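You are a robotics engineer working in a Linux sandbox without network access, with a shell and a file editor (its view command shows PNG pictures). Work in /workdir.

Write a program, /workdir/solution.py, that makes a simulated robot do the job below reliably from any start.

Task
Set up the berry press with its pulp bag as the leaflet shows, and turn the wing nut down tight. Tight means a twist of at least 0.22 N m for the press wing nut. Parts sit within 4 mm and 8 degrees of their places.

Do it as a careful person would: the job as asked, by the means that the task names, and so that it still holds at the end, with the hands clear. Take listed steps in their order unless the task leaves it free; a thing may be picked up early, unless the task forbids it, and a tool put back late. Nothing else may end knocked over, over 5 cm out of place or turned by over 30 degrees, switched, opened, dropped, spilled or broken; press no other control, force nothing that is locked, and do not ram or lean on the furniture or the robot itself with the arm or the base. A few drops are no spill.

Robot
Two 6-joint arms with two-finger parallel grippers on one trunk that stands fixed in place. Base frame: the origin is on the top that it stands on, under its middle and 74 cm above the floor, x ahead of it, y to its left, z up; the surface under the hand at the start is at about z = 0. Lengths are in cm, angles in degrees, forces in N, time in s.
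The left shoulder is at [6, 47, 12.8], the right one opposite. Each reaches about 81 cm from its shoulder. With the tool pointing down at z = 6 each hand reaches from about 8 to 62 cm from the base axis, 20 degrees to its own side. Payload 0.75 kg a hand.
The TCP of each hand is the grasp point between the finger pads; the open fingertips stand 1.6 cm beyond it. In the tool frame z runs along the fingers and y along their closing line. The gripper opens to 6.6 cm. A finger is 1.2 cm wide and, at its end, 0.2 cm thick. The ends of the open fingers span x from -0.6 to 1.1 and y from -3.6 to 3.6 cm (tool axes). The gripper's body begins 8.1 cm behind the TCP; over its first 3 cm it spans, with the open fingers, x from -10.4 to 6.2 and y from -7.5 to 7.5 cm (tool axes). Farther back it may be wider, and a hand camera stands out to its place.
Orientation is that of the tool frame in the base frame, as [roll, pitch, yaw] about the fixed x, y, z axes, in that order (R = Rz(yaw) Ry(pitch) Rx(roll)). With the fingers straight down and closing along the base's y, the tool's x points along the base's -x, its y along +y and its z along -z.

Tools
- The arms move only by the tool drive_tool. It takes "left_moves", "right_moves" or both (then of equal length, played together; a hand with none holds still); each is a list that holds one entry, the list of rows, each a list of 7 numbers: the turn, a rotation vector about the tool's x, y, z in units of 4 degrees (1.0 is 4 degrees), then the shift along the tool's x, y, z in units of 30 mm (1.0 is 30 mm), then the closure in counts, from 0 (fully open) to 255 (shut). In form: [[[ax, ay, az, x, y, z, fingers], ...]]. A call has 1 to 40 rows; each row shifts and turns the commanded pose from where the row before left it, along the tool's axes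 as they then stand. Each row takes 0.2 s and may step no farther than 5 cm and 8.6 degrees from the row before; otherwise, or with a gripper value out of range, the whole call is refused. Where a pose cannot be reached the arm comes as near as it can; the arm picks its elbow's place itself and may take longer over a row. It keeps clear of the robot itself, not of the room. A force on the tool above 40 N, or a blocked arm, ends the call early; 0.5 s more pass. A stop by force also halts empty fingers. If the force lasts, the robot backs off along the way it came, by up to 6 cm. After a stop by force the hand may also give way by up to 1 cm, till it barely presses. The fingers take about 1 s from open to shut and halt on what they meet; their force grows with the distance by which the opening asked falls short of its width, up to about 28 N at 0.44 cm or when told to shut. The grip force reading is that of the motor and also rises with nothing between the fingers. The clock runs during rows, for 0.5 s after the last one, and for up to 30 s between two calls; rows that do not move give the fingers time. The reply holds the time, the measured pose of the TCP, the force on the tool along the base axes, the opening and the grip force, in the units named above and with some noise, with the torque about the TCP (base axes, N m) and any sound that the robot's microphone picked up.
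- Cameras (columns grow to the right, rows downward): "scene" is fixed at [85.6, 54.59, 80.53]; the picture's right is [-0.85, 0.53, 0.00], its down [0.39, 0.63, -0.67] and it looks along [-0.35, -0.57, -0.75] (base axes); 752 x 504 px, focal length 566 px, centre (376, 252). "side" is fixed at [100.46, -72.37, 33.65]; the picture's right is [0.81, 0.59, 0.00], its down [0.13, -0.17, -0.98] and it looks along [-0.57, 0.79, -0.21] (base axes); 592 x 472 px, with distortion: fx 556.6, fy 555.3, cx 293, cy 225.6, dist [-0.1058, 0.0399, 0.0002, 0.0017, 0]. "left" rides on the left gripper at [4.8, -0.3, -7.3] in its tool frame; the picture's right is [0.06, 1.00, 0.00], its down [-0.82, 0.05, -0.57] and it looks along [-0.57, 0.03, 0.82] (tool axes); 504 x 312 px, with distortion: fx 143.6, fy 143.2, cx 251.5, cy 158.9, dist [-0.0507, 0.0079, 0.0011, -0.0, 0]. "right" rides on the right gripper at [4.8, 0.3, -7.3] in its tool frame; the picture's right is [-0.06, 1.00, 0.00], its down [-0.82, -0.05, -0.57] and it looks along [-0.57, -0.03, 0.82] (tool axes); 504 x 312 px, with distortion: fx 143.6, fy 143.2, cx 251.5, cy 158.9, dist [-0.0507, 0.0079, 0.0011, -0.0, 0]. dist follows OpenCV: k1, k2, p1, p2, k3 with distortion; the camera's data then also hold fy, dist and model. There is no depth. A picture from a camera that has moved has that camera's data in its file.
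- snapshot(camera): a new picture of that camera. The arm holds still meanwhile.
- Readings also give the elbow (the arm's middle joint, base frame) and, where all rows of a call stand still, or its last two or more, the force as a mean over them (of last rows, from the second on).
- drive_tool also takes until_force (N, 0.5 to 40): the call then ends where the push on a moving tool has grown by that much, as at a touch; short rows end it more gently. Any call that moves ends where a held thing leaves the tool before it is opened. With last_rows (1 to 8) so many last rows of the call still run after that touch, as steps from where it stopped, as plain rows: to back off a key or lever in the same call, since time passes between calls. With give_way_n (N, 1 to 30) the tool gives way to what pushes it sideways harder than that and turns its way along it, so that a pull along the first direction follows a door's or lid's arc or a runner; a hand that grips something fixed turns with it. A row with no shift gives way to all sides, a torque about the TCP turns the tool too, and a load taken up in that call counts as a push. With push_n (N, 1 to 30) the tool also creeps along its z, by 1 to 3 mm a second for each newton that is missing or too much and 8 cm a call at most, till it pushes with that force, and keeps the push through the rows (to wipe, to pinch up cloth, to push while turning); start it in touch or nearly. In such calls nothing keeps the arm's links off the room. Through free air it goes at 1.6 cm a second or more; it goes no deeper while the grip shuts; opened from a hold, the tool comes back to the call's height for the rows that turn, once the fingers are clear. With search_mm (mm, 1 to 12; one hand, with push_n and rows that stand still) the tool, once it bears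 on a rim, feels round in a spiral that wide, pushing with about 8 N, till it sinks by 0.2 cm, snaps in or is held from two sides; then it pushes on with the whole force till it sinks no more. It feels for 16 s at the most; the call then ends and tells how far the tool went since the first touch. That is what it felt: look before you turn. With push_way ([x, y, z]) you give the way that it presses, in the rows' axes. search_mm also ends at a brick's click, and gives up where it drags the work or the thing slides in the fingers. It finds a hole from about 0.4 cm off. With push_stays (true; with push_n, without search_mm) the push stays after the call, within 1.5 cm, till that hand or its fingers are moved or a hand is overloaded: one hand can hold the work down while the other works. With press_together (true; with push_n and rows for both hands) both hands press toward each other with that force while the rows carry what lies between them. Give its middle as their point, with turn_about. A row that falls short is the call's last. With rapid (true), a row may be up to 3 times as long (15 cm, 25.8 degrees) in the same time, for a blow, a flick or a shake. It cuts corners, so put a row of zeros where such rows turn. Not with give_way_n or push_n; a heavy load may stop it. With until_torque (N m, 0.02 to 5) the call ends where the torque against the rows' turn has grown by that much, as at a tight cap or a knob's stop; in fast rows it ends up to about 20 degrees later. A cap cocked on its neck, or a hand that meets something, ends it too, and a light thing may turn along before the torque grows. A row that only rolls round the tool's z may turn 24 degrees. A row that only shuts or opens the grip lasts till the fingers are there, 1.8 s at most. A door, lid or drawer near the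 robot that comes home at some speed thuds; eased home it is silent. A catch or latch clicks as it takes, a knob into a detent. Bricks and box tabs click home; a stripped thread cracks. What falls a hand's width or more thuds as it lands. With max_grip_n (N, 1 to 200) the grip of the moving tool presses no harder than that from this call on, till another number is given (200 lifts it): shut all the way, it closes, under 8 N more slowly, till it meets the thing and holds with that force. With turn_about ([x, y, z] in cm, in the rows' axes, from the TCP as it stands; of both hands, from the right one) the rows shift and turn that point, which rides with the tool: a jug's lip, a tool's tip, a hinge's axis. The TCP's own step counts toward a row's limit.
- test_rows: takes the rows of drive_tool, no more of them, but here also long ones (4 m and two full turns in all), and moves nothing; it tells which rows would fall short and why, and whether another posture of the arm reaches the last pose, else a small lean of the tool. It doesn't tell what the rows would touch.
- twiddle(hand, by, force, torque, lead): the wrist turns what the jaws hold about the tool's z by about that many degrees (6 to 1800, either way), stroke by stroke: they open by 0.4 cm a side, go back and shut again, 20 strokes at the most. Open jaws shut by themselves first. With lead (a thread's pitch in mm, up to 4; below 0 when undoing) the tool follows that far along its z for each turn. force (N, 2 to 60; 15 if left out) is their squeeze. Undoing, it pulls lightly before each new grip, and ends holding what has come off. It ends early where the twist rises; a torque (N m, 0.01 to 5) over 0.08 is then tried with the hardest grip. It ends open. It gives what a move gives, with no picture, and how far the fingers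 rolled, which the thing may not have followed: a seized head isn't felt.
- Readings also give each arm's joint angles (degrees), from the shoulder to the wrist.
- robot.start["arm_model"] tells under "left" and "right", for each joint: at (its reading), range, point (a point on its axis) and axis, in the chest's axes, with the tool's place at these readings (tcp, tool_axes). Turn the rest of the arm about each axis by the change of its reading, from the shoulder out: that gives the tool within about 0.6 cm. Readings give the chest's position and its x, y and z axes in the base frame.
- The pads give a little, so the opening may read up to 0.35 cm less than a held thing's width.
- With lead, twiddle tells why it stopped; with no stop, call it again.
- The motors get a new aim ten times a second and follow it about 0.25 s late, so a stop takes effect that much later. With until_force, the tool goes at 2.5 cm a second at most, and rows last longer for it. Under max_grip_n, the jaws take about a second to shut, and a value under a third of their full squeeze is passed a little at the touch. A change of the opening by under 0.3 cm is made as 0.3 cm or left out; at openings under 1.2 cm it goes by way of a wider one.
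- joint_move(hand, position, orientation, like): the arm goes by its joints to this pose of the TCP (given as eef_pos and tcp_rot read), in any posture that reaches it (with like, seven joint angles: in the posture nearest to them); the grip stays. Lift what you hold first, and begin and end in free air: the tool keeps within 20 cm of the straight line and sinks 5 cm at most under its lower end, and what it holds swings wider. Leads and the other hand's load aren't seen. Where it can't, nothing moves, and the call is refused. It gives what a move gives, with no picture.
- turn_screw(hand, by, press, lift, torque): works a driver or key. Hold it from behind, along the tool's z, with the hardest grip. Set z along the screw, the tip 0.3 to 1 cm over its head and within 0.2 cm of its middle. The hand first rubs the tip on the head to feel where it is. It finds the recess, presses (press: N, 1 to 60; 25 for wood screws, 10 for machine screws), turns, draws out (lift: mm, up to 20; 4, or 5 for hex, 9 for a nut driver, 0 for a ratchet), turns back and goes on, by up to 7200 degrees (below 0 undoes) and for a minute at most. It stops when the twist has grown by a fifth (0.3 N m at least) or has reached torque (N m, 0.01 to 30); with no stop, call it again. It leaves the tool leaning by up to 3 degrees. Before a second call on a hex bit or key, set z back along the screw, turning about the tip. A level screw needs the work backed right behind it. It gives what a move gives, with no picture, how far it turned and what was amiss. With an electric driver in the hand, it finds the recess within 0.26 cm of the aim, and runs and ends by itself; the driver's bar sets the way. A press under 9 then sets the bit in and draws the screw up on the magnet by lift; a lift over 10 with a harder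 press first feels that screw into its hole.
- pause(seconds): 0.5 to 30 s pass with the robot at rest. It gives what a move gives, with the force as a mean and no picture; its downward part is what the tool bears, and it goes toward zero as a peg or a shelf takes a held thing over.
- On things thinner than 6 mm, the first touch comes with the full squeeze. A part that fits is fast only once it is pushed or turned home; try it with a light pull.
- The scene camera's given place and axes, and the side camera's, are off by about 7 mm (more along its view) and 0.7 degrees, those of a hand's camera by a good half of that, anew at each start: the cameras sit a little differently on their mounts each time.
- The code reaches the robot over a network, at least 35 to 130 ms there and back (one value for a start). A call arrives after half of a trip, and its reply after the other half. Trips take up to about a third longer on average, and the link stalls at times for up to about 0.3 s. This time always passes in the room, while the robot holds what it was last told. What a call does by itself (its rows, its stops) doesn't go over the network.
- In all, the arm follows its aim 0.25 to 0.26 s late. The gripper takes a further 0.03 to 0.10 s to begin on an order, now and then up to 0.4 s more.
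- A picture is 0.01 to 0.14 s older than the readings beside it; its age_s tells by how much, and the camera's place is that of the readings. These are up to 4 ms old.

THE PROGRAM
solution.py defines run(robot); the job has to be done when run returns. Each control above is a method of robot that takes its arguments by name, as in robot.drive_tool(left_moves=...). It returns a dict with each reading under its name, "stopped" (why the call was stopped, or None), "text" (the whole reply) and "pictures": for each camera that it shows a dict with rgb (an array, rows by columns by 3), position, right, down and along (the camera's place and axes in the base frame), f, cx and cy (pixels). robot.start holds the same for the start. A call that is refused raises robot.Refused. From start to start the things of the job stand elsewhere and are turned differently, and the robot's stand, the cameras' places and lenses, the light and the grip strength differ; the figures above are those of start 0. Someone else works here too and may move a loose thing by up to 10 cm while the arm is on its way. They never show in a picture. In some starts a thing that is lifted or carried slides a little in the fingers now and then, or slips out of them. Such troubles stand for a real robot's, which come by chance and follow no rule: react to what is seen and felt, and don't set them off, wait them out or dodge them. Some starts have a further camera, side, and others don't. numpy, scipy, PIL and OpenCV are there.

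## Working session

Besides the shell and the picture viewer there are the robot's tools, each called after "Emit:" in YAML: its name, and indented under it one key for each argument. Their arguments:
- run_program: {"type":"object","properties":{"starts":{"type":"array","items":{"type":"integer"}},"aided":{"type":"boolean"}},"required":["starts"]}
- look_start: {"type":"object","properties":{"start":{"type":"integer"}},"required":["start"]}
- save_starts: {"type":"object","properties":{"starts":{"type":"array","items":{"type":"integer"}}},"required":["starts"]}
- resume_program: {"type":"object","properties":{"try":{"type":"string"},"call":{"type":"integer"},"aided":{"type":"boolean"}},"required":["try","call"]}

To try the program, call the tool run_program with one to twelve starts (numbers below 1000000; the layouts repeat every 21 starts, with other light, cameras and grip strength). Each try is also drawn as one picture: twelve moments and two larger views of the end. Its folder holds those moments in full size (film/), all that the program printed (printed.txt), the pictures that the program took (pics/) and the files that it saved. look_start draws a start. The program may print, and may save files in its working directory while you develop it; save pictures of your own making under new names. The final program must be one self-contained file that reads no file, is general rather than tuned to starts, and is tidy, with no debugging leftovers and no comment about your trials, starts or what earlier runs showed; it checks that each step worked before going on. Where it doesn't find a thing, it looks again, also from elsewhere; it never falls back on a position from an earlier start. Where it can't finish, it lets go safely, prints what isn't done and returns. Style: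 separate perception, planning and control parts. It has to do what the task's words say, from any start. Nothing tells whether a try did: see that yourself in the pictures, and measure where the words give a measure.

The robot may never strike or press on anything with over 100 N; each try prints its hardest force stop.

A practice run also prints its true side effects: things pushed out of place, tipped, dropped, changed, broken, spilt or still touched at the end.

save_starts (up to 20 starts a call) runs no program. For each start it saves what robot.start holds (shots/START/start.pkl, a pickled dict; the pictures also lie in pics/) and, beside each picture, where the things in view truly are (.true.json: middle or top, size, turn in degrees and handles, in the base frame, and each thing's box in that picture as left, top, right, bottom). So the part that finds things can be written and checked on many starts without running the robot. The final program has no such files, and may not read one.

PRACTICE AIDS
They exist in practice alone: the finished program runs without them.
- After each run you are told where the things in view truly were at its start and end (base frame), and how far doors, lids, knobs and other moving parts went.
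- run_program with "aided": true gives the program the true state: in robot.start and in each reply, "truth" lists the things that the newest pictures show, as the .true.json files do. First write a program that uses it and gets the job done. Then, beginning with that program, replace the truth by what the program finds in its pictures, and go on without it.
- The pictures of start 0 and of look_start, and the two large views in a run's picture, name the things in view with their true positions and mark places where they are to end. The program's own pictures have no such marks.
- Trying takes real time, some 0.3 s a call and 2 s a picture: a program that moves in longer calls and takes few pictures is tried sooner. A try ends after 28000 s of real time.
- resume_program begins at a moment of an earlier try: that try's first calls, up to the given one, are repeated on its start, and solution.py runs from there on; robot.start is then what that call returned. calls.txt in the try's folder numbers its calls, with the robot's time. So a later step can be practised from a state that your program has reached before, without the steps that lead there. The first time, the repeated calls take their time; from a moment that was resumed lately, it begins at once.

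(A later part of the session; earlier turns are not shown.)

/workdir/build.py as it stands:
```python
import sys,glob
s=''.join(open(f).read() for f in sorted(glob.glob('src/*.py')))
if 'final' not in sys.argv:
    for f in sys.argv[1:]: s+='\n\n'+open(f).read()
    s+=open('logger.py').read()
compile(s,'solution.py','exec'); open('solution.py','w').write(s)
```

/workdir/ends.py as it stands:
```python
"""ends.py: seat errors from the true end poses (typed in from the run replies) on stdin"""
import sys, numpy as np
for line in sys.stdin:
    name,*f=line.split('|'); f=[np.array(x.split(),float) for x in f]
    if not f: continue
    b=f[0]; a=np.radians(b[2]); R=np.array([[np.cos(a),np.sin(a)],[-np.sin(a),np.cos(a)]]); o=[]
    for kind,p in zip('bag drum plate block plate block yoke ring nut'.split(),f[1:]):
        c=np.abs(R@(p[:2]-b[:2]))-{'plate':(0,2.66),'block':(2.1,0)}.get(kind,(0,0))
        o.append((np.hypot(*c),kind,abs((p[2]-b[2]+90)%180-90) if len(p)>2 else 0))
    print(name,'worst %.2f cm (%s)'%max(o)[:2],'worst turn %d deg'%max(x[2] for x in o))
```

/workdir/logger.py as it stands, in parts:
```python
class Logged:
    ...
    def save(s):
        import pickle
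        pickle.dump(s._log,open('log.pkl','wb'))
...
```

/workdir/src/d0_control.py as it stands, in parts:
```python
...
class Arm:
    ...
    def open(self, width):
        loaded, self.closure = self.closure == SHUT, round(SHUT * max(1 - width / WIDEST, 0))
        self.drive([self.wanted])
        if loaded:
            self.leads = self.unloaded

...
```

View /workdir/tmp/a.png

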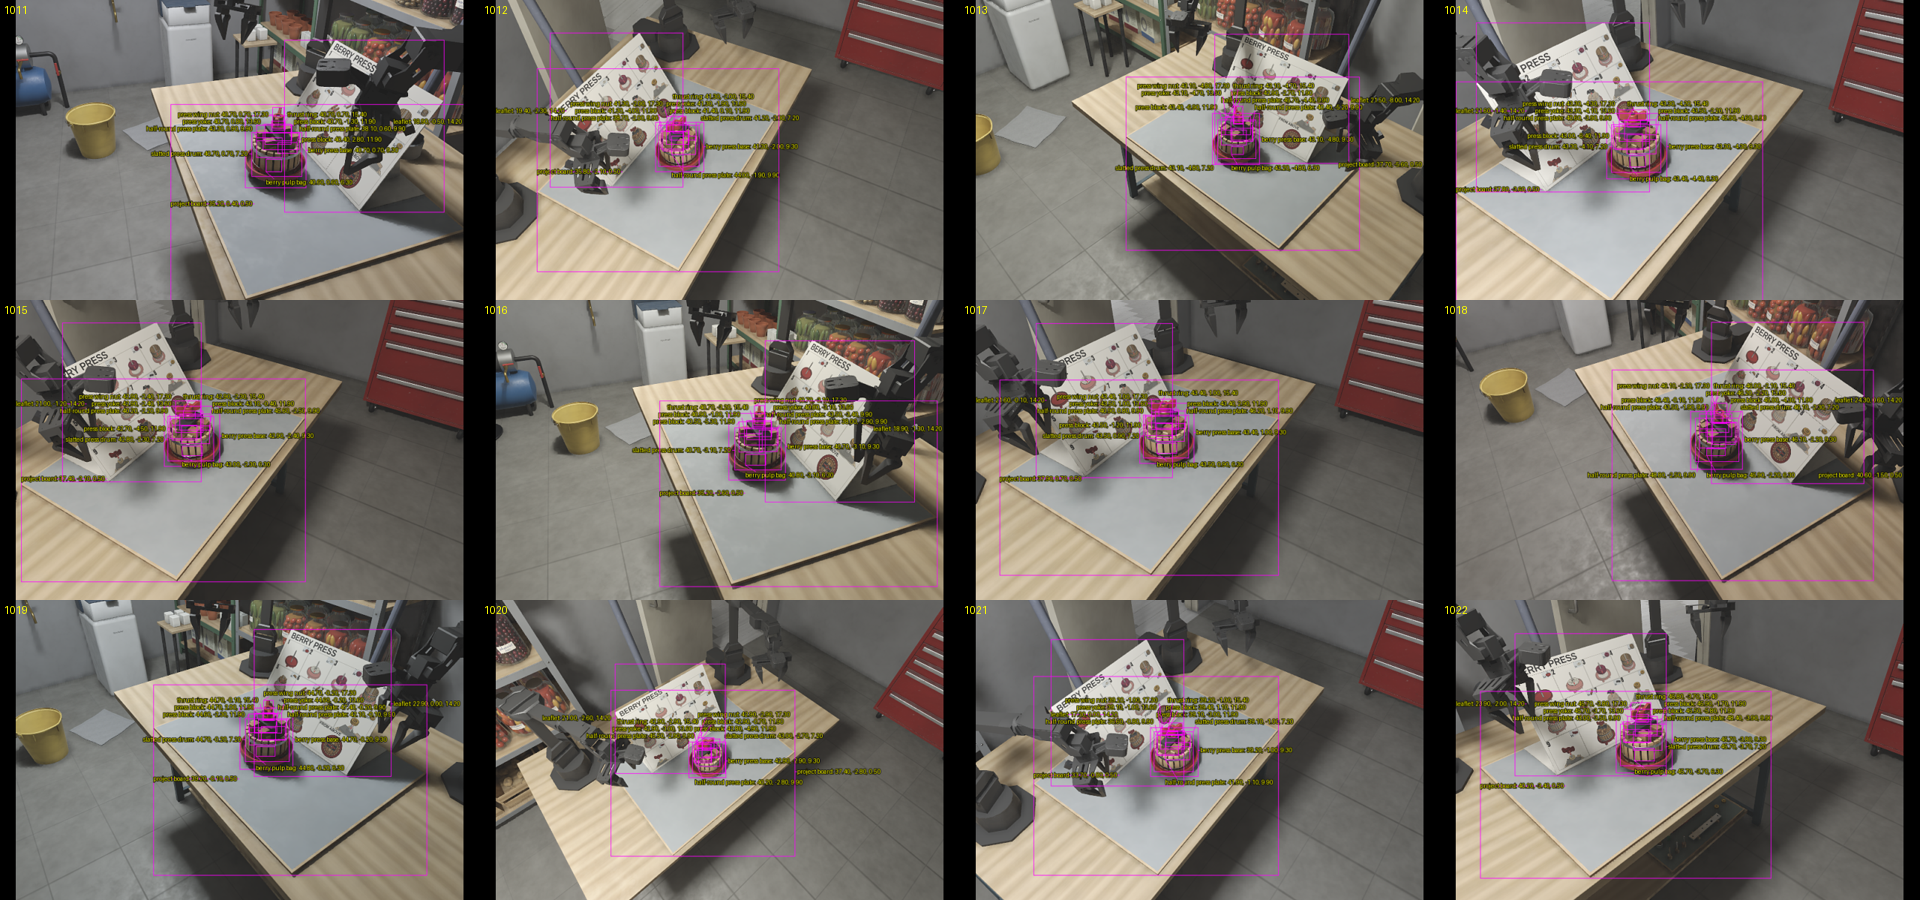

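Emit:
run_program:
  starts: [1023,1024,1025,1026,1027,1028,1029,1030,1031,500017,731204,98765]

```text
start 1023: the program ran to its end; ended at 1279 s after 1080 calls; force stops 0; side effects: none; picture: runs/049_start1023/film.png
truly, at the start (base frame, cm): berry press base middle [40.2, 0.1, 9.3], turned 83.0 degrees; drain grate middle [55.6, -11.6, 2.2], turned -6.0 degrees; berry pulp bag middle [51.5, -32.5, 2.9], turned -172.0 degrees; slatted press drum middle [35.9, -22.8, 4.4], turned 83.0 degrees; half-round press plate middle [35.1, 17.8, 2.5], turned 83.0 degrees; press block middle [38.4, 28.2, 1.9], turned -122.0 degrees; half-round press plate middle [45.2, 16.6, 2.5], turned -97.0 degrees; press block middle [64.7, 29.8, 1.9], turned 178.0 degrees; press yoke middle [56.0, 18.1, 2.2], turned 152.0 degrees; thrust ring middle [55.1, -1.5, 1.4], turned -87.0 degrees; press wing nut middle [55.0, 32.0, 2.3], turned -65.0 degrees; leaflet middle [18.5, 2.6, 14.2], turned 83.0 degrees; project board middle [34.7, 0.7, 0.5], turned 83.0 degrees
truly, at the end (base frame, cm): berry press base middle [40.3, 0.0, 9.3], turned 83.0 degrees; berry pulp bag middle [40.3, 0.0, 6.3], turned 165.0 degrees; slatted press drum middle [40.5, 0.0, 7.2], turned 23.0 degrees; half-round press plate middle [37.8, 0.7, 9.9], turned 80.0 degrees; press block middle [40.7, 2.3, 11.9], turned 80.0 degrees; half-round press plate middle [43.1, -0.3, 9.9], turned -97.0 degrees; press block middle [40.0, -1.9, 11.9], turned -100.0 degrees; press yoke middle [40.4, 0.1, 13.6], turned 83.0 degrees; thrust ring middle [40.3, -0.1, 15.4], turned -85.0 degrees; press wing nut middle [40.3, 0.0, 17.3], turned -113.0 degrees; leaflet middle [18.5, 2.6, 14.2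], turned 83.0 degrees; project board middle [34.8, 0.7, 0.5], turned 83.0 degrees
The press is set up and its wing nut is tight.

start 1024: the program ran to its end; ended at 1368 s after 1066 calls; force stops 0; side effects: none; picture: runs/049_start1024/film.png
truly, at the start (base frame, cm): berry press base middle [42.0, 1.0, 9.3], turned 94.0 degrees; drain grate middle [59.9, -10.0, 2.2], turned -148.0 degrees; berry pulp bag middle [57.8, -30.8, 2.9], turned 27.0 degrees; slatted press drum middle [41.3, -18.7, 4.4], turned 177.0 degrees; half-round press plate middle [33.6, 17.4, 2.5], turned 94.0 degrees; press block middle [38.0, 27.0, 1.9], turned 96.0 degrees; half-round press plate middle [44.9, 19.1, 2.5], turned -65.0 degrees; press block middle [34.9, 35.2, 1.8], turned 135.0 degrees; press yoke middle [60.9, 17.0, 2.2], turned -94.0 degrees; thrust ring middle [54.7, 1.0, 1.4], turned 0.0 degrees; press wing nut middle [60.1, 35.7, 2.3], turned -79.0 degrees; leaflet middle [20.2, -0.7, 14.2], turned 94.0 degrees; project board middle [36.6, 0.6, 0.5], turned 94.0 degrees
truly, at the end (base frame, cm): berry press base middle [42.1, 1.0, 9.3], turned 94.0 degrees; berry pulp bag middle [42.0, 1.0, 6.3], turned 61.0 degrees; slatted press drum middle [41.8, 1.1, 7.2], turned 100.0 degrees; half-round press plate middle [39.4, 0.8, 9.9], turned 94.0 degrees; press block middle [42.4, -1.1, 11.9], turned -85.0 degrees; half-round press plate middle [44.6, 1.2, 9.9], turned -86.0 degrees; press block middle [41.8, 3.2, 11.9], turned 95.0 degrees; press yoke middle [42.0, 1.0, 13.6], turned -86.0 degrees; thrust ring middle [42.0, 1.0, 15.4], turned 11.0 degrees; press wing nut middle [42.1, 1.0, 17.3], turned -102.0 degrees; project board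 middle [36.6, 0.6, 0.5], turned 94.0 degrees; leaflet middle [20.2, -0.7, 14.2], turned 94.0 degrees
Setback: the left hand is empty
Setback: the nut isn't where it was
The press is set up and its wing nut is tight.

start 1025: the program ran to its end; ended at 1344 s after 1066 calls; force stops 0; side effects: none; picture: runs/049_start1025/film.png
truly, at the start (base frame, cm): berry press base middle [43.2, 0.4, 9.3], turned 95.0 degrees; drain grate middle [57.5, -9.9, 2.2], turned 95.0 degrees; berry pulp bag middle [55.8, -32.4, 2.9], turned 83.0 degrees; slatted press drum middle [42.4, -19.5, 4.4], turned -81.0 degrees; half-round press plate middle [34.7, 16.8, 2.5], turned 95.0 degrees; press block middle [39.0, 26.4, 1.9], turned 97.0 degrees; half-round press plate middle [44.9, 17.6, 2.5], turned -85.0 degrees; press block middle [35.5, 32.7, 1.9], turned -61.0 degrees; press yoke middle [62.4, 17.4, 2.2], turned -97.0 degrees; thrust ring middle [62.4, 3.8, 1.4], turned 7.0 degrees; press wing nut middle [28.0, 30.5, 2.3], turned -74.0 degrees; leaflet middle [21.4, -1.3, 14.2], turned 95.0 degrees; project board middle [37.7, 0.0, 0.5], turned 95.0 degrees
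truly, at the end (base frame, cm): berry press base middle [43.2, 0.4, 9.3], turned 94.0 degrees; berry pulp bag middle [43.2, 0.3, 6.3], turned 118.0 degrees; slatted press drum middle [43.3, 0.4, 7.2], turned -174.0 degrees; half-round press plate middle [40.6, 0.2, 9.9], turned 94.0 degrees; press block middle [43.1, 2.5, 11.9], turned -86.0 degrees; half-round press plate middle [46.0, 0.6, 9.9], turned -86.0 degrees; press block middle [43.3, -1.7, 11.9], turned -85.0 degrees; press yoke middle [43.2, 0.5, 13.6], turned -85.0 degrees; thrust ring middle [43.2, 0.5, 15.4], turned -13.0 degrees; press wing nut middle [43.2, 0.4, 17.3], turned -142.0 degrees; leaflet middle [21.4, -1.3, 14.2], turned 95.0 degrees; project board middle [37.7, 0.0, 0.5], turned 95.0 degrees
The press is set up and its wing nut is tight.

start 1026: the program ran to its end; ended at 1220 s after 1027 calls; force stops 0; side effects: none; picture: runs/049_start1026/film.png
truly, at the start (base frame, cm): berry press base middle [43.2, 4.1, 9.3], turned 93.0 degrees; drain grate middle [60.9, 0.3, 2.2], turned -129.0 degrees; berry pulp bag middle [58.2, -27.7, 2.9], turned -89.0 degrees; slatted press drum middle [42.0, -15.6, 4.4], turned -113.0 degrees; half-round press plate middle [35.2, 20.7, 2.5], turned 93.0 degrees; press block middle [28.6, 29.7, 1.9], turned 93.0 degrees; half-round press plate middle [45.4, 21.3, 2.5], turned -87.0 degrees; press block middle [46.9, 38.0, 1.9], turned 136.0 degrees; press yoke middle [54.8, 22.5, 2.2], turned -142.0 degrees; thrust ring middle [46.4, 30.4, 1.4], turned 54.0 degrees; press wing nut middle [60.0, 37.7, 2.3], turned -99.0 degrees; leaflet middle [21.4, 2.9, 14.2], turned 93.0 degrees; project board middle [37.7, 3.8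, 0.5], turned 93.0 degrees
truly, at the end (base frame, cm): berry press base middle [43.2, 4.1, 9.3], turned 93.0 degrees; berry pulp bag middle [42.9, 4.0, 6.3], turned -57.0 degrees; slatted press drum middle [43.0, 4.1, 7.2], turned 170.0 degrees; half-round press plate middle [40.4, 4.1, 9.9], turned 93.0 degrees; press block middle [43.2, 2.2, 11.9], turned -87.0 degrees; half-round press plate middle [45.8, 4.4, 9.9], turned -87.0 degrees; press block middle [42.9, 6.3, 11.9], turned -87.0 degrees; press yoke middle [43.1, 4.1, 13.6], turned -87.0 degrees; thrust ring middle [43.1, 4.1, 15.4], turned 9.0 degrees; press wing nut middle [43.2, 4.1, 17.3], turned -120.0 degrees; project board middle [37.7, 3.8, 0.5], turned 93.0 degrees; leaflet middle [21.4, 2.9, 14.2], turned 93.0 degrees
Setback: the ring isn't where it was
The press is set up and its wing nut is tight.

start 1027: the program ran to its end; ended at 1321 s after 1070 calls; force stops 0; side effects: none; picture: runs/049_start1027/film.png
truly, at the start (base frame, cm): berry press base middle [42.5, 3.0, 9.3], turned 96.0 degrees; drain grate middle [60.5, 2.9, 2.2], turned -38.0 degrees; berry pulp bag middle [57.7, -18.7, 2.9], turned 176.0 degrees; slatted press drum middle [41.4, -18.3, 4.4], turned 96.0 degrees; half-round press plate middle [33.5, 19.1, 2.5], turned 96.0 degrees; press block middle [37.5, 28.8, 1.9], turned 98.0 degrees; half-round press plate middle [43.7, 20.2, 2.5], turned -84.0 degrees; press block middle [45.2, 36.2, 1.9], turned -8.0 degrees; press yoke middle [55.7, 24.4, 2.2], turned -153.0 degrees; thrust ring middle [57.5, 14.5, 1.4], turned 137.0 degrees; press wing nut middle [54.7, 36.7, 2.3], turned -121.0 degrees; leaflet middle [20.7, 0.5,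 14.2], turned 96.0 degrees; project board middle [37.0, 2.4, 0.5], turned 96.0 degrees
truly, at the end (base frame, cm): berry press base middle [42.4, 3.0, 9.3], turned 96.0 degrees; berry pulp bag middle [42.3, 3.0, 6.3], turned -179.0 degrees; slatted press drum middle [42.3, 3.1, 7.2], turned -2.0 degrees; half-round press plate middle [39.8, 2.7, 9.9], turned 96.0 degrees; press block middle [42.6, 1.0, 11.9], turned -84.0 degrees; half-round press plate middle [45.0, 3.3, 9.9], turned -84.0 degrees; press block middle [42.1, 5.2, 11.9], turned -84.0 degrees; press yoke middle [42.4, 3.0, 13.6], turned 97.0 degrees; thrust ring middle [42.4, 3.1, 15.4], turned 121.0 degrees; press wing nut middle [42.4, 3.0, 17.3], turned -137.0 degrees; project board middle [37.0, 2.4, 0.5], turned 96.0 degrees; leaflet middle [20.7, 0.5, 14.2], turned 96.0 degrees
Setback: the right hand is empty
Setback: the plate isn't where it was
The press is set up and its wing nut is tight.

start 1028: the program ran to its end; ended at 1312 s after 1062 calls; force stops 0; side effects: none; picture: runs/049_start1028/film.png
truly, at the start (base frame, cm): berry press base middle [46.2, -3.1, 9.3], turned 84.0 degrees; drain grate middle [62.8, -7.1, 2.2], turned 148.0 degrees; berry pulp bag middle [55.4, -34.0, 2.9], turned -34.0 degrees; slatted press drum middle [40.7, -23.7, 4.4], turned 84.0 degrees; half-round press plate middle [40.8, 14.5, 2.5], turned 84.0 degrees; press block middle [46.8, 23.2, 1.9], turned 86.0 degrees; half-round press plate middle [51.0, 13.5, 2.5], turned -96.0 degrees; press block middle [39.1, 26.4, 1.9], turned 160.0 degrees; press yoke middle [63.2, 27.4, 2.2], turned -24.0 degrees; thrust ring middle [67.0, 20.6, 1.4], turned 21.0 degrees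; press wing nut middle [46.7, 27.3, 2.3], turned -3.0 degrees; leaflet middle [24.4, -1.0, 14.2], turned 84.0 degrees; project board middle [40.7, -2.6, 0.5], turned 84.0 degrees
truly, at the end (base frame, cm): berry press base middle [46.1, -3.0, 9.3], turned 84.0 degrees; berry pulp bag middle [46.1, -3.0, 6.3], turned 19.0 degrees; slatted press drum middle [46.2, -2.9, 7.2], turned 69.0 degrees; half-round press plate middle [43.6, -2.9, 9.9], turned 85.0 degrees; press block middle [45.9, -5.2, 11.9], turned -95.0 degrees; half-round press plate middle [48.8, -3.4, 9.9], turned -96.0 degrees; press block middle [46.4, -1.0, 11.9], turned -95.0 degrees; press yoke middle [46.2, -3.1, 13.6], turned -96.0 degrees; thrust ring middle [46.2, -3.0, 15.4], turned -15.0 degrees; press wing nut middle [46.1, -3.0, 17.3], turned -136.0 degrees; leaflet middle [24.4, -1.0, 14.2], turned 84.0 degrees; project board middle [40.7, -2.6, 0.5], turned 84.0 degrees
Setback: the plate isn't where it was
The press is set up and its wing nut is tight.

start 1029: the program ran to its end; ended at 1268 s after 979 calls; force stops 0; side effects: none; picture: runs/049_start1029/film.png
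truly, at the start (base frame, cm): berry press base middle [40.2, -1.3, 9.3], turned 87.0 degrees; drain grate middle [53.1, -13.4, 2.2], turned 87.0 degrees; berry pulp bag middle [51.0, -31.5, 2.9], turned 25.0 degrees; slatted press drum middle [35.6, -22.1, 4.4], turned 87.0 degrees; half-round press plate middle [33.9, 16.0, 2.5], turned 87.0 degrees; press block middle [39.5, 25.0, 1.9], turned 89.0 degrees; half-round press plate middle [52.3, 15.6, 2.5], turned 103.0 degrees; press block middle [29.7, 29.8, 1.9], turned -81.0 degrees; press yoke middle [57.2, -2.7, 2.2], turned 30.0 degrees; thrust ring middle [41.1, 31.1, 1.4], turned -81.0 degrees; press wing nut middle [50.6, 34.9, 1.7], turned -98.0 degrees; leaflet middle [18.3, -0.2, 14.2], turned 87.0 degrees; project board middle [34.7, -1.0, 0.5], turned 87.0 degrees
truly, at the end (base frame, cm): berry press base middle [40.1, -1.2, 9.3], turned 87.0 degrees; berry pulp bag middle [40.3, -1.3, 6.3], turned -18.0 degrees; slatted press drum middle [40.1, -1.2, 7.2], turned 72.0 degrees; half-round press plate middle [42.7, -1.3, 9.9], turned -93.0 degrees; press block middle [40.2, 0.9, 11.9], turned -94.0 degrees; half-round press plate middle [37.4, -1.0, 9.9], turned 87.0 degrees; press block middle [40.0, -3.2, 11.9], turned 87.0 degrees; press yoke middle [40.1, -1.3, 13.6], turned 87.0 degrees; thrust ring middle [40.1, -1.2, 15.4], turned -56.0 degrees; press wing nut middle [40.1, -1.2, 17.3], turned 4.0 degrees; project board middle [34.7, -1.0, 0.5], turned 87.0 degrees; leaflet middle [18.3, -0.2, 14.2], turned 87.0 degrees
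Setback: the bag isn't where it was
The press is set up and its wing nut is tight.

start 1030: the program ran to its end; ended at 1456 s after 1143 calls; force stops 0; side effects: none; picture: runs/049_start1030/film.png
truly, at the start (base frame, cm): berry press base middle [51.0, 1.3, 9.3], turned 97.0 degrees; drain grate middle [62.5, -12.2, 2.2], turned 100.0 degrees; berry pulp bag middle [63.2, -32.5, 2.7], turned -7.0 degrees; slatted press drum middle [50.0, -20.0, 4.4], turned 97.0 degrees; half-round press plate middle [41.9, 17.3, 2.5], turned 97.0 degrees; press block middle [45.8, 27.1, 1.9], turned 99.0 degrees; half-round press plate middle [64.8, 21.4, 2.5], turned -29.0 degrees; press block middle [46.4, 36.5, 1.7], turned 4.0 degrees; press yoke middle [59.5, 32.5, 2.2], turned -145.0 degrees; thrust ring middle [53.4, 15.1, 1.4], turned -121.0 degrees; press wing nut middle [36.2, 32.6, 2.3], turned 107.0 degrees; leaflet middle [29.2, -1.3, 14.2], turned 97.0 degrees; project board middle [45.5, 0.6, 0.5], turned 97.0 degrees
truly, at the end (base frame, cm): berry press base middle [51.0, 1.3, 9.3], turned 97.0 degrees; berry pulp bag middle [50.9, 1.2, 6.3], turned 70.0 degrees; slatted press drum middle [51.0, 1.3, 7.2], turned 35.0 degrees; half-round press plate middle [48.5, 1.0, 9.9], turned 97.0 degrees; press block middle [51.4, -0.8, 11.9], turned -84.0 degrees; half-round press plate middle [53.7, 1.7, 9.9], turned -83.0 degrees; press block middle [50.8, 3.5, 11.9], turned 97.0 degrees; press yoke middle [51.1, 1.2, 13.6], turned -83.0 degrees; thrust ring middle [51.1, 1.3, 15.4], turned -78.0 degrees; press wing nut middle [51.0, 1.3, 17.3], turned 75.0 degrees; leaflet middle [29.3, -1.3, 14.2], turned 97.0 degrees; project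 board middle [45.5, 0.6, 0.5], turned 97.0 degrees
Setback: the plate isn't where it was
The press is set up and its wing nut is tight.

start 1031: the program ran to its end; ended at 1272 s after 1006 calls; force stops 0; side effects: none; picture: runs/049_start1031/film.png
truly, at the start (base frame, cm): berry press base middle [39.8, -0.5, 9.3], turned 84.0 degrees; drain grate middle [51.9, -13.4, 2.2], turned 84.0 degrees; berry pulp bag middle [48.4, -35.5, 2.9], turned -170.0 degrees; slatted press drum middle [34.0, -21.0, 4.4], turned 84.0 degrees; half-round press plate middle [34.6, 17.2, 2.5], turned 84.0 degrees; press block middle [40.7, 25.8, 1.9], turned 86.0 degrees; half-round press plate middle [45.2, 34.6, 2.3], turned -102.0 degrees; press block middle [58.0, 20.3, 1.9], turned 90.0 degrees; press yoke middle [46.8, 17.0, 2.2], turned -101.0 degrees; thrust ring middle [58.7, -1.0, 1.4], turned -81.0 degrees; press wing nut middle [56.2, 33.7, 1.8], turned -76.0 degrees; leaflet middle [18.0, 2.0, 14.2], turned 84.0 degrees; project board middle [34.3, 0.1, 0.5], turned 84.0 degrees
truly, at the end (base frame, cm): berry press base middle [39.8, -0.5, 9.3], turned 83.0 degrees; berry pulp bag middle [39.9, -0.5, 6.3], turned 44.0 degrees; slatted press drum middle [39.8, -0.4, 7.2], turned 13.0 degrees; half-round press plate middle [42.5, -0.7, 9.9], turned -96.0 degrees; press block middle [39.6, -2.6, 11.9], turned -96.0 degrees; half-round press plate middle [37.1, -0.1, 9.9], turned 84.0 degrees; press block middle [40.1, 1.6, 11.9], turned 84.0 degrees; press yoke middle [39.8, -0.4, 13.6], turned -96.0 degrees; thrust ring middle [39.8, -0.6, 15.4], turned -40.0 degrees; press wing nut middle [39.8, -0.5, 17.3], turned 174.0 degrees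; leaflet middle [18.1, 1.9, 14.2], turned 84.0 degrees; project board middle [34.3, 0.1, 0.5], turned 84.0 degrees
Setback: the grate isn't where it was
The press is set up and its wing nut is tight.

start 500017: the program ran to its end; ended at 1634 s after 1361 calls; force stops 0; side effects: none; picture: runs/049_start500017/film.png
truly, at the start (base frame, cm): berry press base middle [42.9, -2.3, 9.3], turned 87.0 degrees; drain grate middle [58.0, -14.7, 2.2], turned -82.0 degrees; berry pulp bag middle [52.6, -36.7, 2.9], turned 95.0 degrees; slatted press drum middle [38.3, -23.1, 4.4], turned 87.0 degrees; half-round press plate middle [36.7, 15.0, 2.5], turned 87.0 degrees; press block middle [42.2, 23.9, 1.9], turned 89.0 degrees; half-round press plate middle [49.9, 14.8, 2.5], turned 113.0 degrees; press block middle [34.3, 27.0, 1.9], turned 5.0 degrees; press yoke middle [60.6, 18.4, 2.2], turned -47.0 degrees; thrust ring middle [64.9, 3.0, 1.1], turned -39.0 degrees; press wing nut middle [53.5, 34.0, 1.3], turned 40.0 degrees; leaflet middle [21.0, -1.2, 14.2], turned 87.0 degrees; project board middle [37.4, -2.0, 0.5], turned 87.0 degrees
truly, at the end (base frame, cm): berry press base middle [42.7, -1.7, 9.3], turned 87.0 degrees; berry pulp bag middle [42.6, -1.9, 6.3], turned 69.0 degrees; slatted press drum middle [42.6, -1.6, 7.2], turned 40.0 degrees; half-round press plate middle [45.4, -1.9, 9.9], turned -92.0 degrees; press block middle [42.6, -3.8, 11.9], turned 88.0 degrees; half-round press plate middle [40.1, -1.6, 9.9], turned 87.0 degrees; press block middle [42.8, 0.4, 11.9], turned 88.0 degrees; press yoke middle [42.6, -1.6, 13.6], turned -92.0 degrees; thrust ring middle [42.8, -1.7, 15.4], turned -107.0 degrees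; press wing nut middle [42.7, -1.7, 17.3], turned -129.0 degrees; project board middle [37.4, -2.0, 0.5], turned 87.0 degrees; leaflet middle [21.0, -1.2, 14.2], turned 87.0 degrees
Setback: the drum isn't where it was
Setback: the left hand is blocked
Setback: the ring isn't where it was
The press is set up and its wing nut is tight.

start 731204: the program ran to its end; ended at 1392 s after 1071 calls; force stops 0; side effects: none; picture: runs/049_start731204/film.png
truly, at the start (base frame, cm): berry press base middle [43.2, -4.7, 9.3], turned 98.0 degrees; drain grate middle [62.2, -13.3, 2.2], turned -153.0 degrees; berry pulp bag middle [62.2, -33.5, 2.9], turned -148.0 degrees; slatted press drum middle [42.8, -26.0, 4.4], turned 98.0 degrees; half-round press plate middle [33.6, 11.0, 2.5], turned 98.0 degrees; press block middle [37.3, 20.9, 1.9], turned 100.0 degrees; half-round press plate middle [43.7, 12.5, 2.5], turned -82.0 degrees; press block middle [36.1, 28.2, 1.9], turned -92.0 degrees; press yoke middle [57.5, 28.3, 2.2], turned -80.0 degrees; thrust ring middle [63.5, 14.1, 0.5], turned -49.0 degrees; press wing nut middle [46.7, 24.7, 2.3], turned 17.0 degrees; leaflet middle [21.5, -8.0, 14.2], turned 98.0 degrees; project board middle [37.7, -5.6, 0.5], turned 98.0 degrees
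truly, at the end (base frame, cm): berry press base middle [43.2, -4.8, 9.3], turned 98.0 degrees; berry pulp bag middle [43.1, -4.8, 6.3], turned -124.0 degrees; slatted press drum middle [43.1, -4.7, 7.2], turned 26.0 degrees; half-round press plate middle [40.5, -5.1, 9.9], turned 98.0 degrees; press block middle [43.3, -6.9, 11.9], turned 98.0 degrees; half-round press plate middle [45.8, -4.4, 9.9], turned -82.0 degrees; press block middle [42.9, -2.7, 11.9], turned -82.0 degrees; press yoke middle [43.2, -4.7, 13.6], turned -82.0 degrees; thrust ring middle [43.1, -4.7, 15.4], turned -129.0 degrees; press wing nut middle [43.2, -4.8, 17.3], turned -116.0 degrees; leaflet middle [21.5, -8.0, 14.2], turned 98.0 degrees; project board middle [37.7, -5.6, 0.5], turned 98.0 degrees
Setback: the bag isn't where it was
Setback: the right hand is empty
The press is set up and its wing nut is tight.

start 98765: the program ran to its end; ended at 1338 s after 1102 calls; force stops 0; side effects: none; picture: runs/049_start98765/film.png
truly, at the start (base frame, cm): berry press base middle [39.8, -0.5, 9.3], turned 84.0 degrees; drain grate middle [51.9, -13.4, 2.2], turned 84.0 degrees; berry pulp bag middle [48.4, -35.5, 2.9], turned -170.0 degrees; slatted press drum middle [34.0, -21.0, 4.4], turned 84.0 degrees; half-round press plate middle [34.6, 17.2, 2.5], turned 84.0 degrees; press block middle [40.7, 25.8, 1.9], turned 86.0 degrees; half-round press plate middle [45.2, 34.6, 2.3], turned -102.0 degrees; press block middle [58.0, 20.3, 1.9], turned 90.0 degrees; press yoke middle [46.8, 17.0, 2.2], turned -101.0 degrees; thrust ring middle [58.7, -1.0, 1.4], turned -81.0 degrees; press wing nut middle [56.2, 33.7, 1.8], turned -76.0 degrees; leaflet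 middle [18.0, 2.0, 14.2], turned 84.0 degrees; project board middle [34.3, 0.1, 0.5], turned 84.0 degrees
truly, at the end (base frame, cm): berry press base middle [39.7, -0.5, 9.3], turned 83.0 degrees; berry pulp bag middle [39.7, -0.5, 6.3], turned 154.0 degrees; slatted press drum middle [39.8, -0.4, 7.2], turned 1.0 degrees; half-round press plate middle [42.4, -0.7, 9.9], turned -97.0 degrees; press block middle [39.5, -2.6, 11.9], turned -97.0 degrees; half-round press plate middle [37.1, -0.1, 9.9], turned 83.0 degrees; press block middle [39.9, 1.7, 11.9], turned 83.0 degrees; press yoke middle [39.7, -0.5, 13.6], turned -96.0 degrees; thrust ring middle [39.7, -0.6, 15.4], turned -56.0 degrees; press wing nut middle [39.7, -0.5, 17.3], turned -138.0 degrees; leaflet middle [18.1, 1.9, 14.2], turned 84.0 degrees; project board middle [34.3, 0.1, 0.5], turned 84.0 degrees
Setback: the grate isn't where it was
Setback: the right arm has no clear route
The press is set up and its wing nut is tight.
```

```bash
cd /workdir && python ends.py <<'EOF'
1023|40.3 0.0 83|40.3 0.0|40.5 0.0|37.8 0.7 80|40.7 2.3 80|43.1 -0.3 -97|40.0 -1.9 -100|40.4 0.1 83|40.3 -0.1|40.3 0.0
1024|42.1 1.0 94|42.0 1.0|41.8 1.1|39.4 0.8 94|42.4 -1.1 -85|44.6 1.2 -86|41.8 3.2 95|42.0 1.0 -86|42.0 1.0|42.1 1.0
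1025|43.2 0.4 94|43.2 0.3|43.3 0.4|40.6 0.2 94|43.1 2.5 -86|46.0 0.6 -86|43.3 -1.7 -85|43.2 0.5 -85|43.2 0.5|43.2 0.4
1026|43.2 4.1 93|42.9 4.0|43.0 4.1|40.4 4.1 93|43.2 2.2 -87|45.8 4.4 -87|42.9 6.3 -87|43.1 4.1 -87|43.1 4.1|43.2 4.1
1027|42.4 3.0 96|42.3 3.0|42.3 3.1|39.8 2.7 96|42.6 1.0 -84|45.0 3.3 -84|42.1 5.2 -84|42.4 3.0 97|42.4 3.1|42.4 3.0
1028|46.1 -3.0 84|46.1 -3.0|46.2 -2.9|43.6 -2.9 85|45.9 -5.2 -95|48.8 -3.4 -96|46.4 -1.0 -95|46.2 -3.1 -96|46.2 -3.0|46.1 -3.0
1029|40.1 -1.2 87|40.3 -1.3|40.1 -1.2|42.7 -1.3 -93|40.2 0.9 -94|37.4 -1.0 87|40.0 -3.2 87|40.1 -1.3 87|40.1 -1.2|40.1 -1.2
1030|51.0 1.3 97|50.9 1.2|51.0 1.3|48.5 1.0 97|51.4 -0.8 -84|53.7 1.7 -83|50.8 3.5 97|51.1 1.2 -83|51.1 1.3|51.0 1.3
1031|39.8 -0.5 83|39.9 -0.5|39.8 -0.4|42.5 -0.7 -96|39.6 -2.6 -96|37.1 -0.1 84|40.1 1.6 84|39.8 -0.4 -96|39.8 -0.6|39.8 -0.5
500017|42.7 -1.7 87|42.6 -1.9|42.6 -1.6|45.4 -1.9 -92|42.6 -3.8 88|40.1 -1.6 87|42.8 0.4 88|42.6 -1.6 -92|42.8 -1.7|42.7 -1.7
731204|43.2 -4.8 98|43.1 -4.8|43.1 -4.7|40.5 -5.1 98|43.3 -6.9 98|45.8 -4.4 -82|42.9 -2.7 -82|43.2 -4.7 -82|43.1 -4.7|43.2 -4.8
98765|39.7 -0.5 83|39.7 -0.5|39.8 -0.4|42.4 -0.7 -97|39.5 -2.6 -97|37.1 -0.1 83|39.9 1.7 83|39.7 -0.5 -96|39.7 -0.6|39.7 -0.5
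EOF
python - <<'EOF'
import glob
from PIL import Image, ImageDraw
fs=sorted(glob.glob('runs/049_start*/film.png')); W=Image.new('RGB',(4*480,3*300))
for k,f in enumerate(fs):
    im=Image.open(f); c=im.crop((0,im.height-400,640,im.height)).resize((480,300)); ImageDraw.Draw(c).text((4,4),f[14:-9],fill='yellow'); W.paste(c,(k%4*480,k//4*300))
W.save('tmp/a.png')
EOF
```

```text
1023 worst 0.40 cm (plate) worst turn 3 deg
1024 worst 0.32 cm (drum) worst turn 1 deg
1025 worst 0.15 cm (plate) worst turn 1 deg
1026 worst 0.32 cm (bag) worst turn 0 deg
1027 worst 0.14 cm (drum) worst turn 1 deg
1028 worst 0.23 cm (plate) worst turn 1 deg
1029 worst 0.22 cm (bag) worst turn 1 deg
1030 worst 0.14 cm (block) worst turn 1 deg
1031 worst 0.14 cm (plate) worst turn 1 deg
500017 worst 0.22 cm (bag) worst turn 1 deg
731204 worst 0.19 cm (block) worst turn 0 deg
98765 worst 0.14 cm (drum) worst turn 1 deg
```

View /workdir/tmp/a.png

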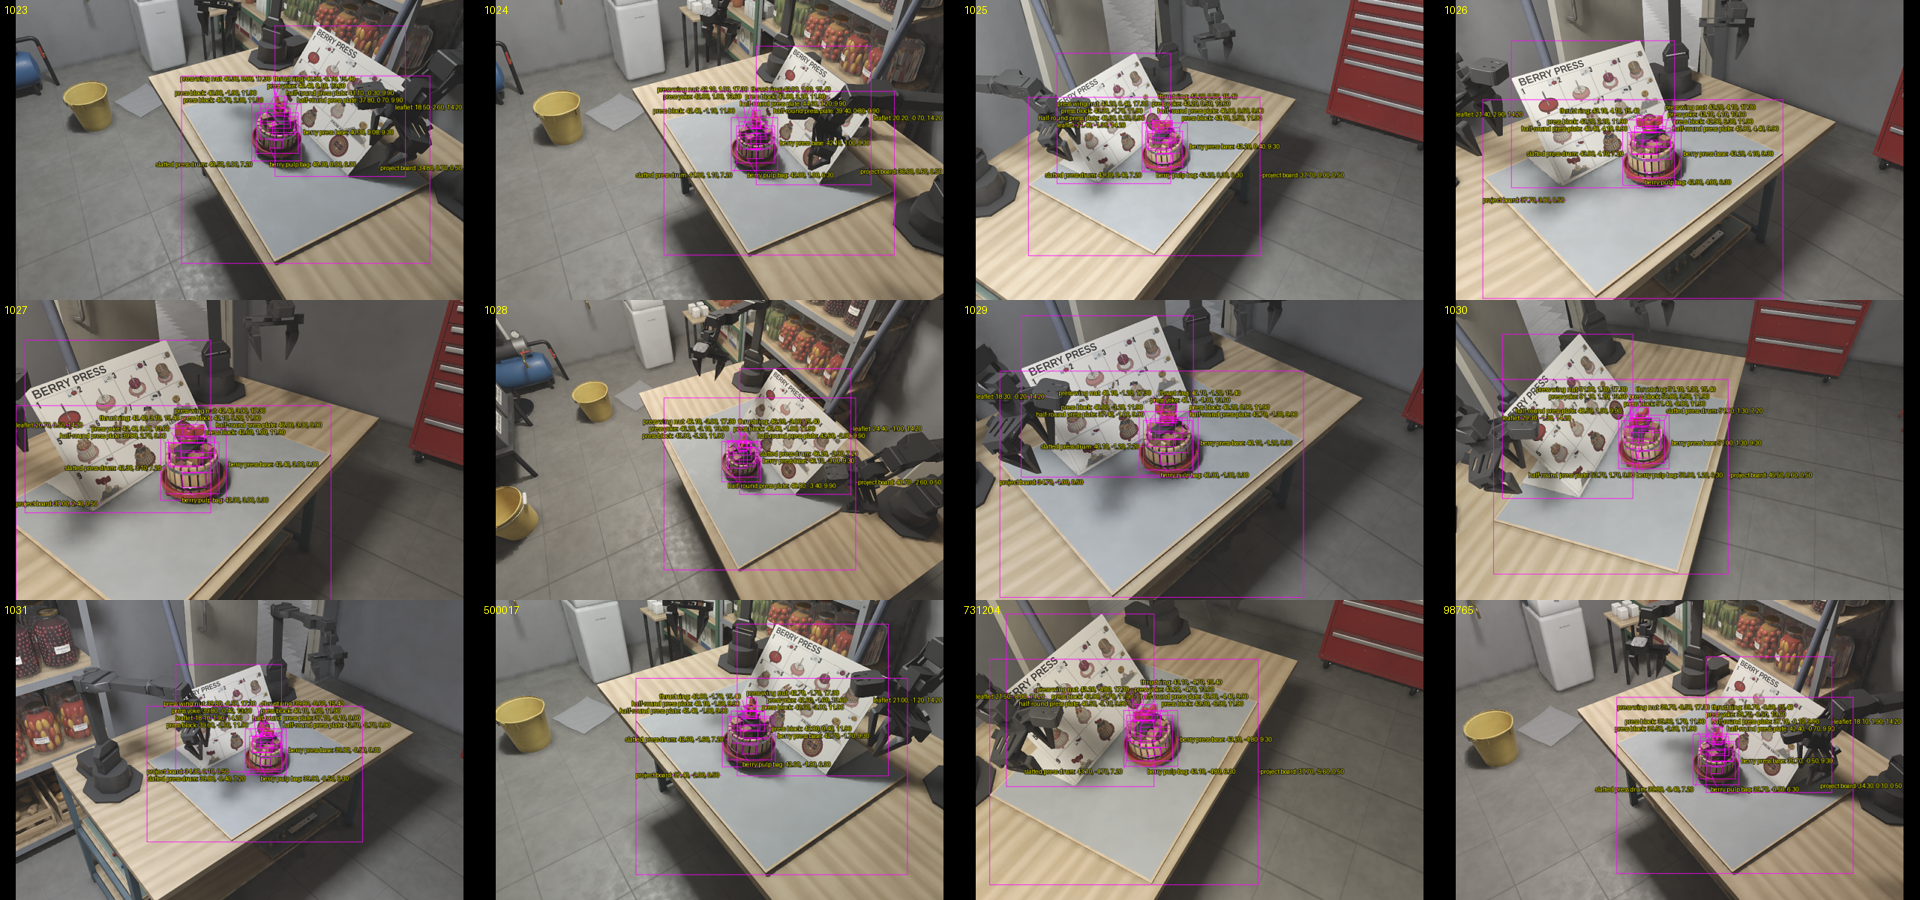

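```bash
cd /workdir && cmp solution.py old/final_048.py && python build.py && cat mv.py | head -30
```

```text
"""mv.py prefix [min]: when base, leaflet and loose things that aren't handled moved"""
from dev import *
lim=float(sys.argv[2]) if len(sys.argv)>2 else .25
for run in sorted(glob.glob(f'runs/{sys.argv[1]}*')):
    L=loadlog(os.path.basename(run)); old=None; last=''; n0=0; o=[]; cur=''
    for name,k,d in L:
        if k=='print' and not d['text'].startswith(('survey',' find')):
            last=' '.join(d['text'].split()[:3]); cur=d['text'].split()[1] if d['text'].startswith('grasp') else cur
        if name=='snapshot' and k['camera']=='scene' and d.get('truth'):
            T=[u for u in d['truth'] if NAMES[u['name']]]
            for u in T if old else []:
                vs=[v for v in old if v['name']==u['name']]; n=NAMES[u['name']]
                if len(vs)!=1+(n in('plate','block')) or n==cur or n not in('base','leaflet') and u['centre'][2]>4.6: continue
                v=min(vs,key=lambda v:np.linalg.norm(np.subtract(u['centre'],v['centre']))); g=np.linalg.norm(np.subtract(u['centre'],v['centre'])); y=wrap(u['yaw']-v['yaw'])
                if g>lim or abs(y)>1.5*lim/.25: o.append(f"{n0}-{d['n']} [{last}] {n} {g:.1f}/{y:.0f}")
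            old=T; n0=d['n']
    print(run[5:],'; '.join(o))
```

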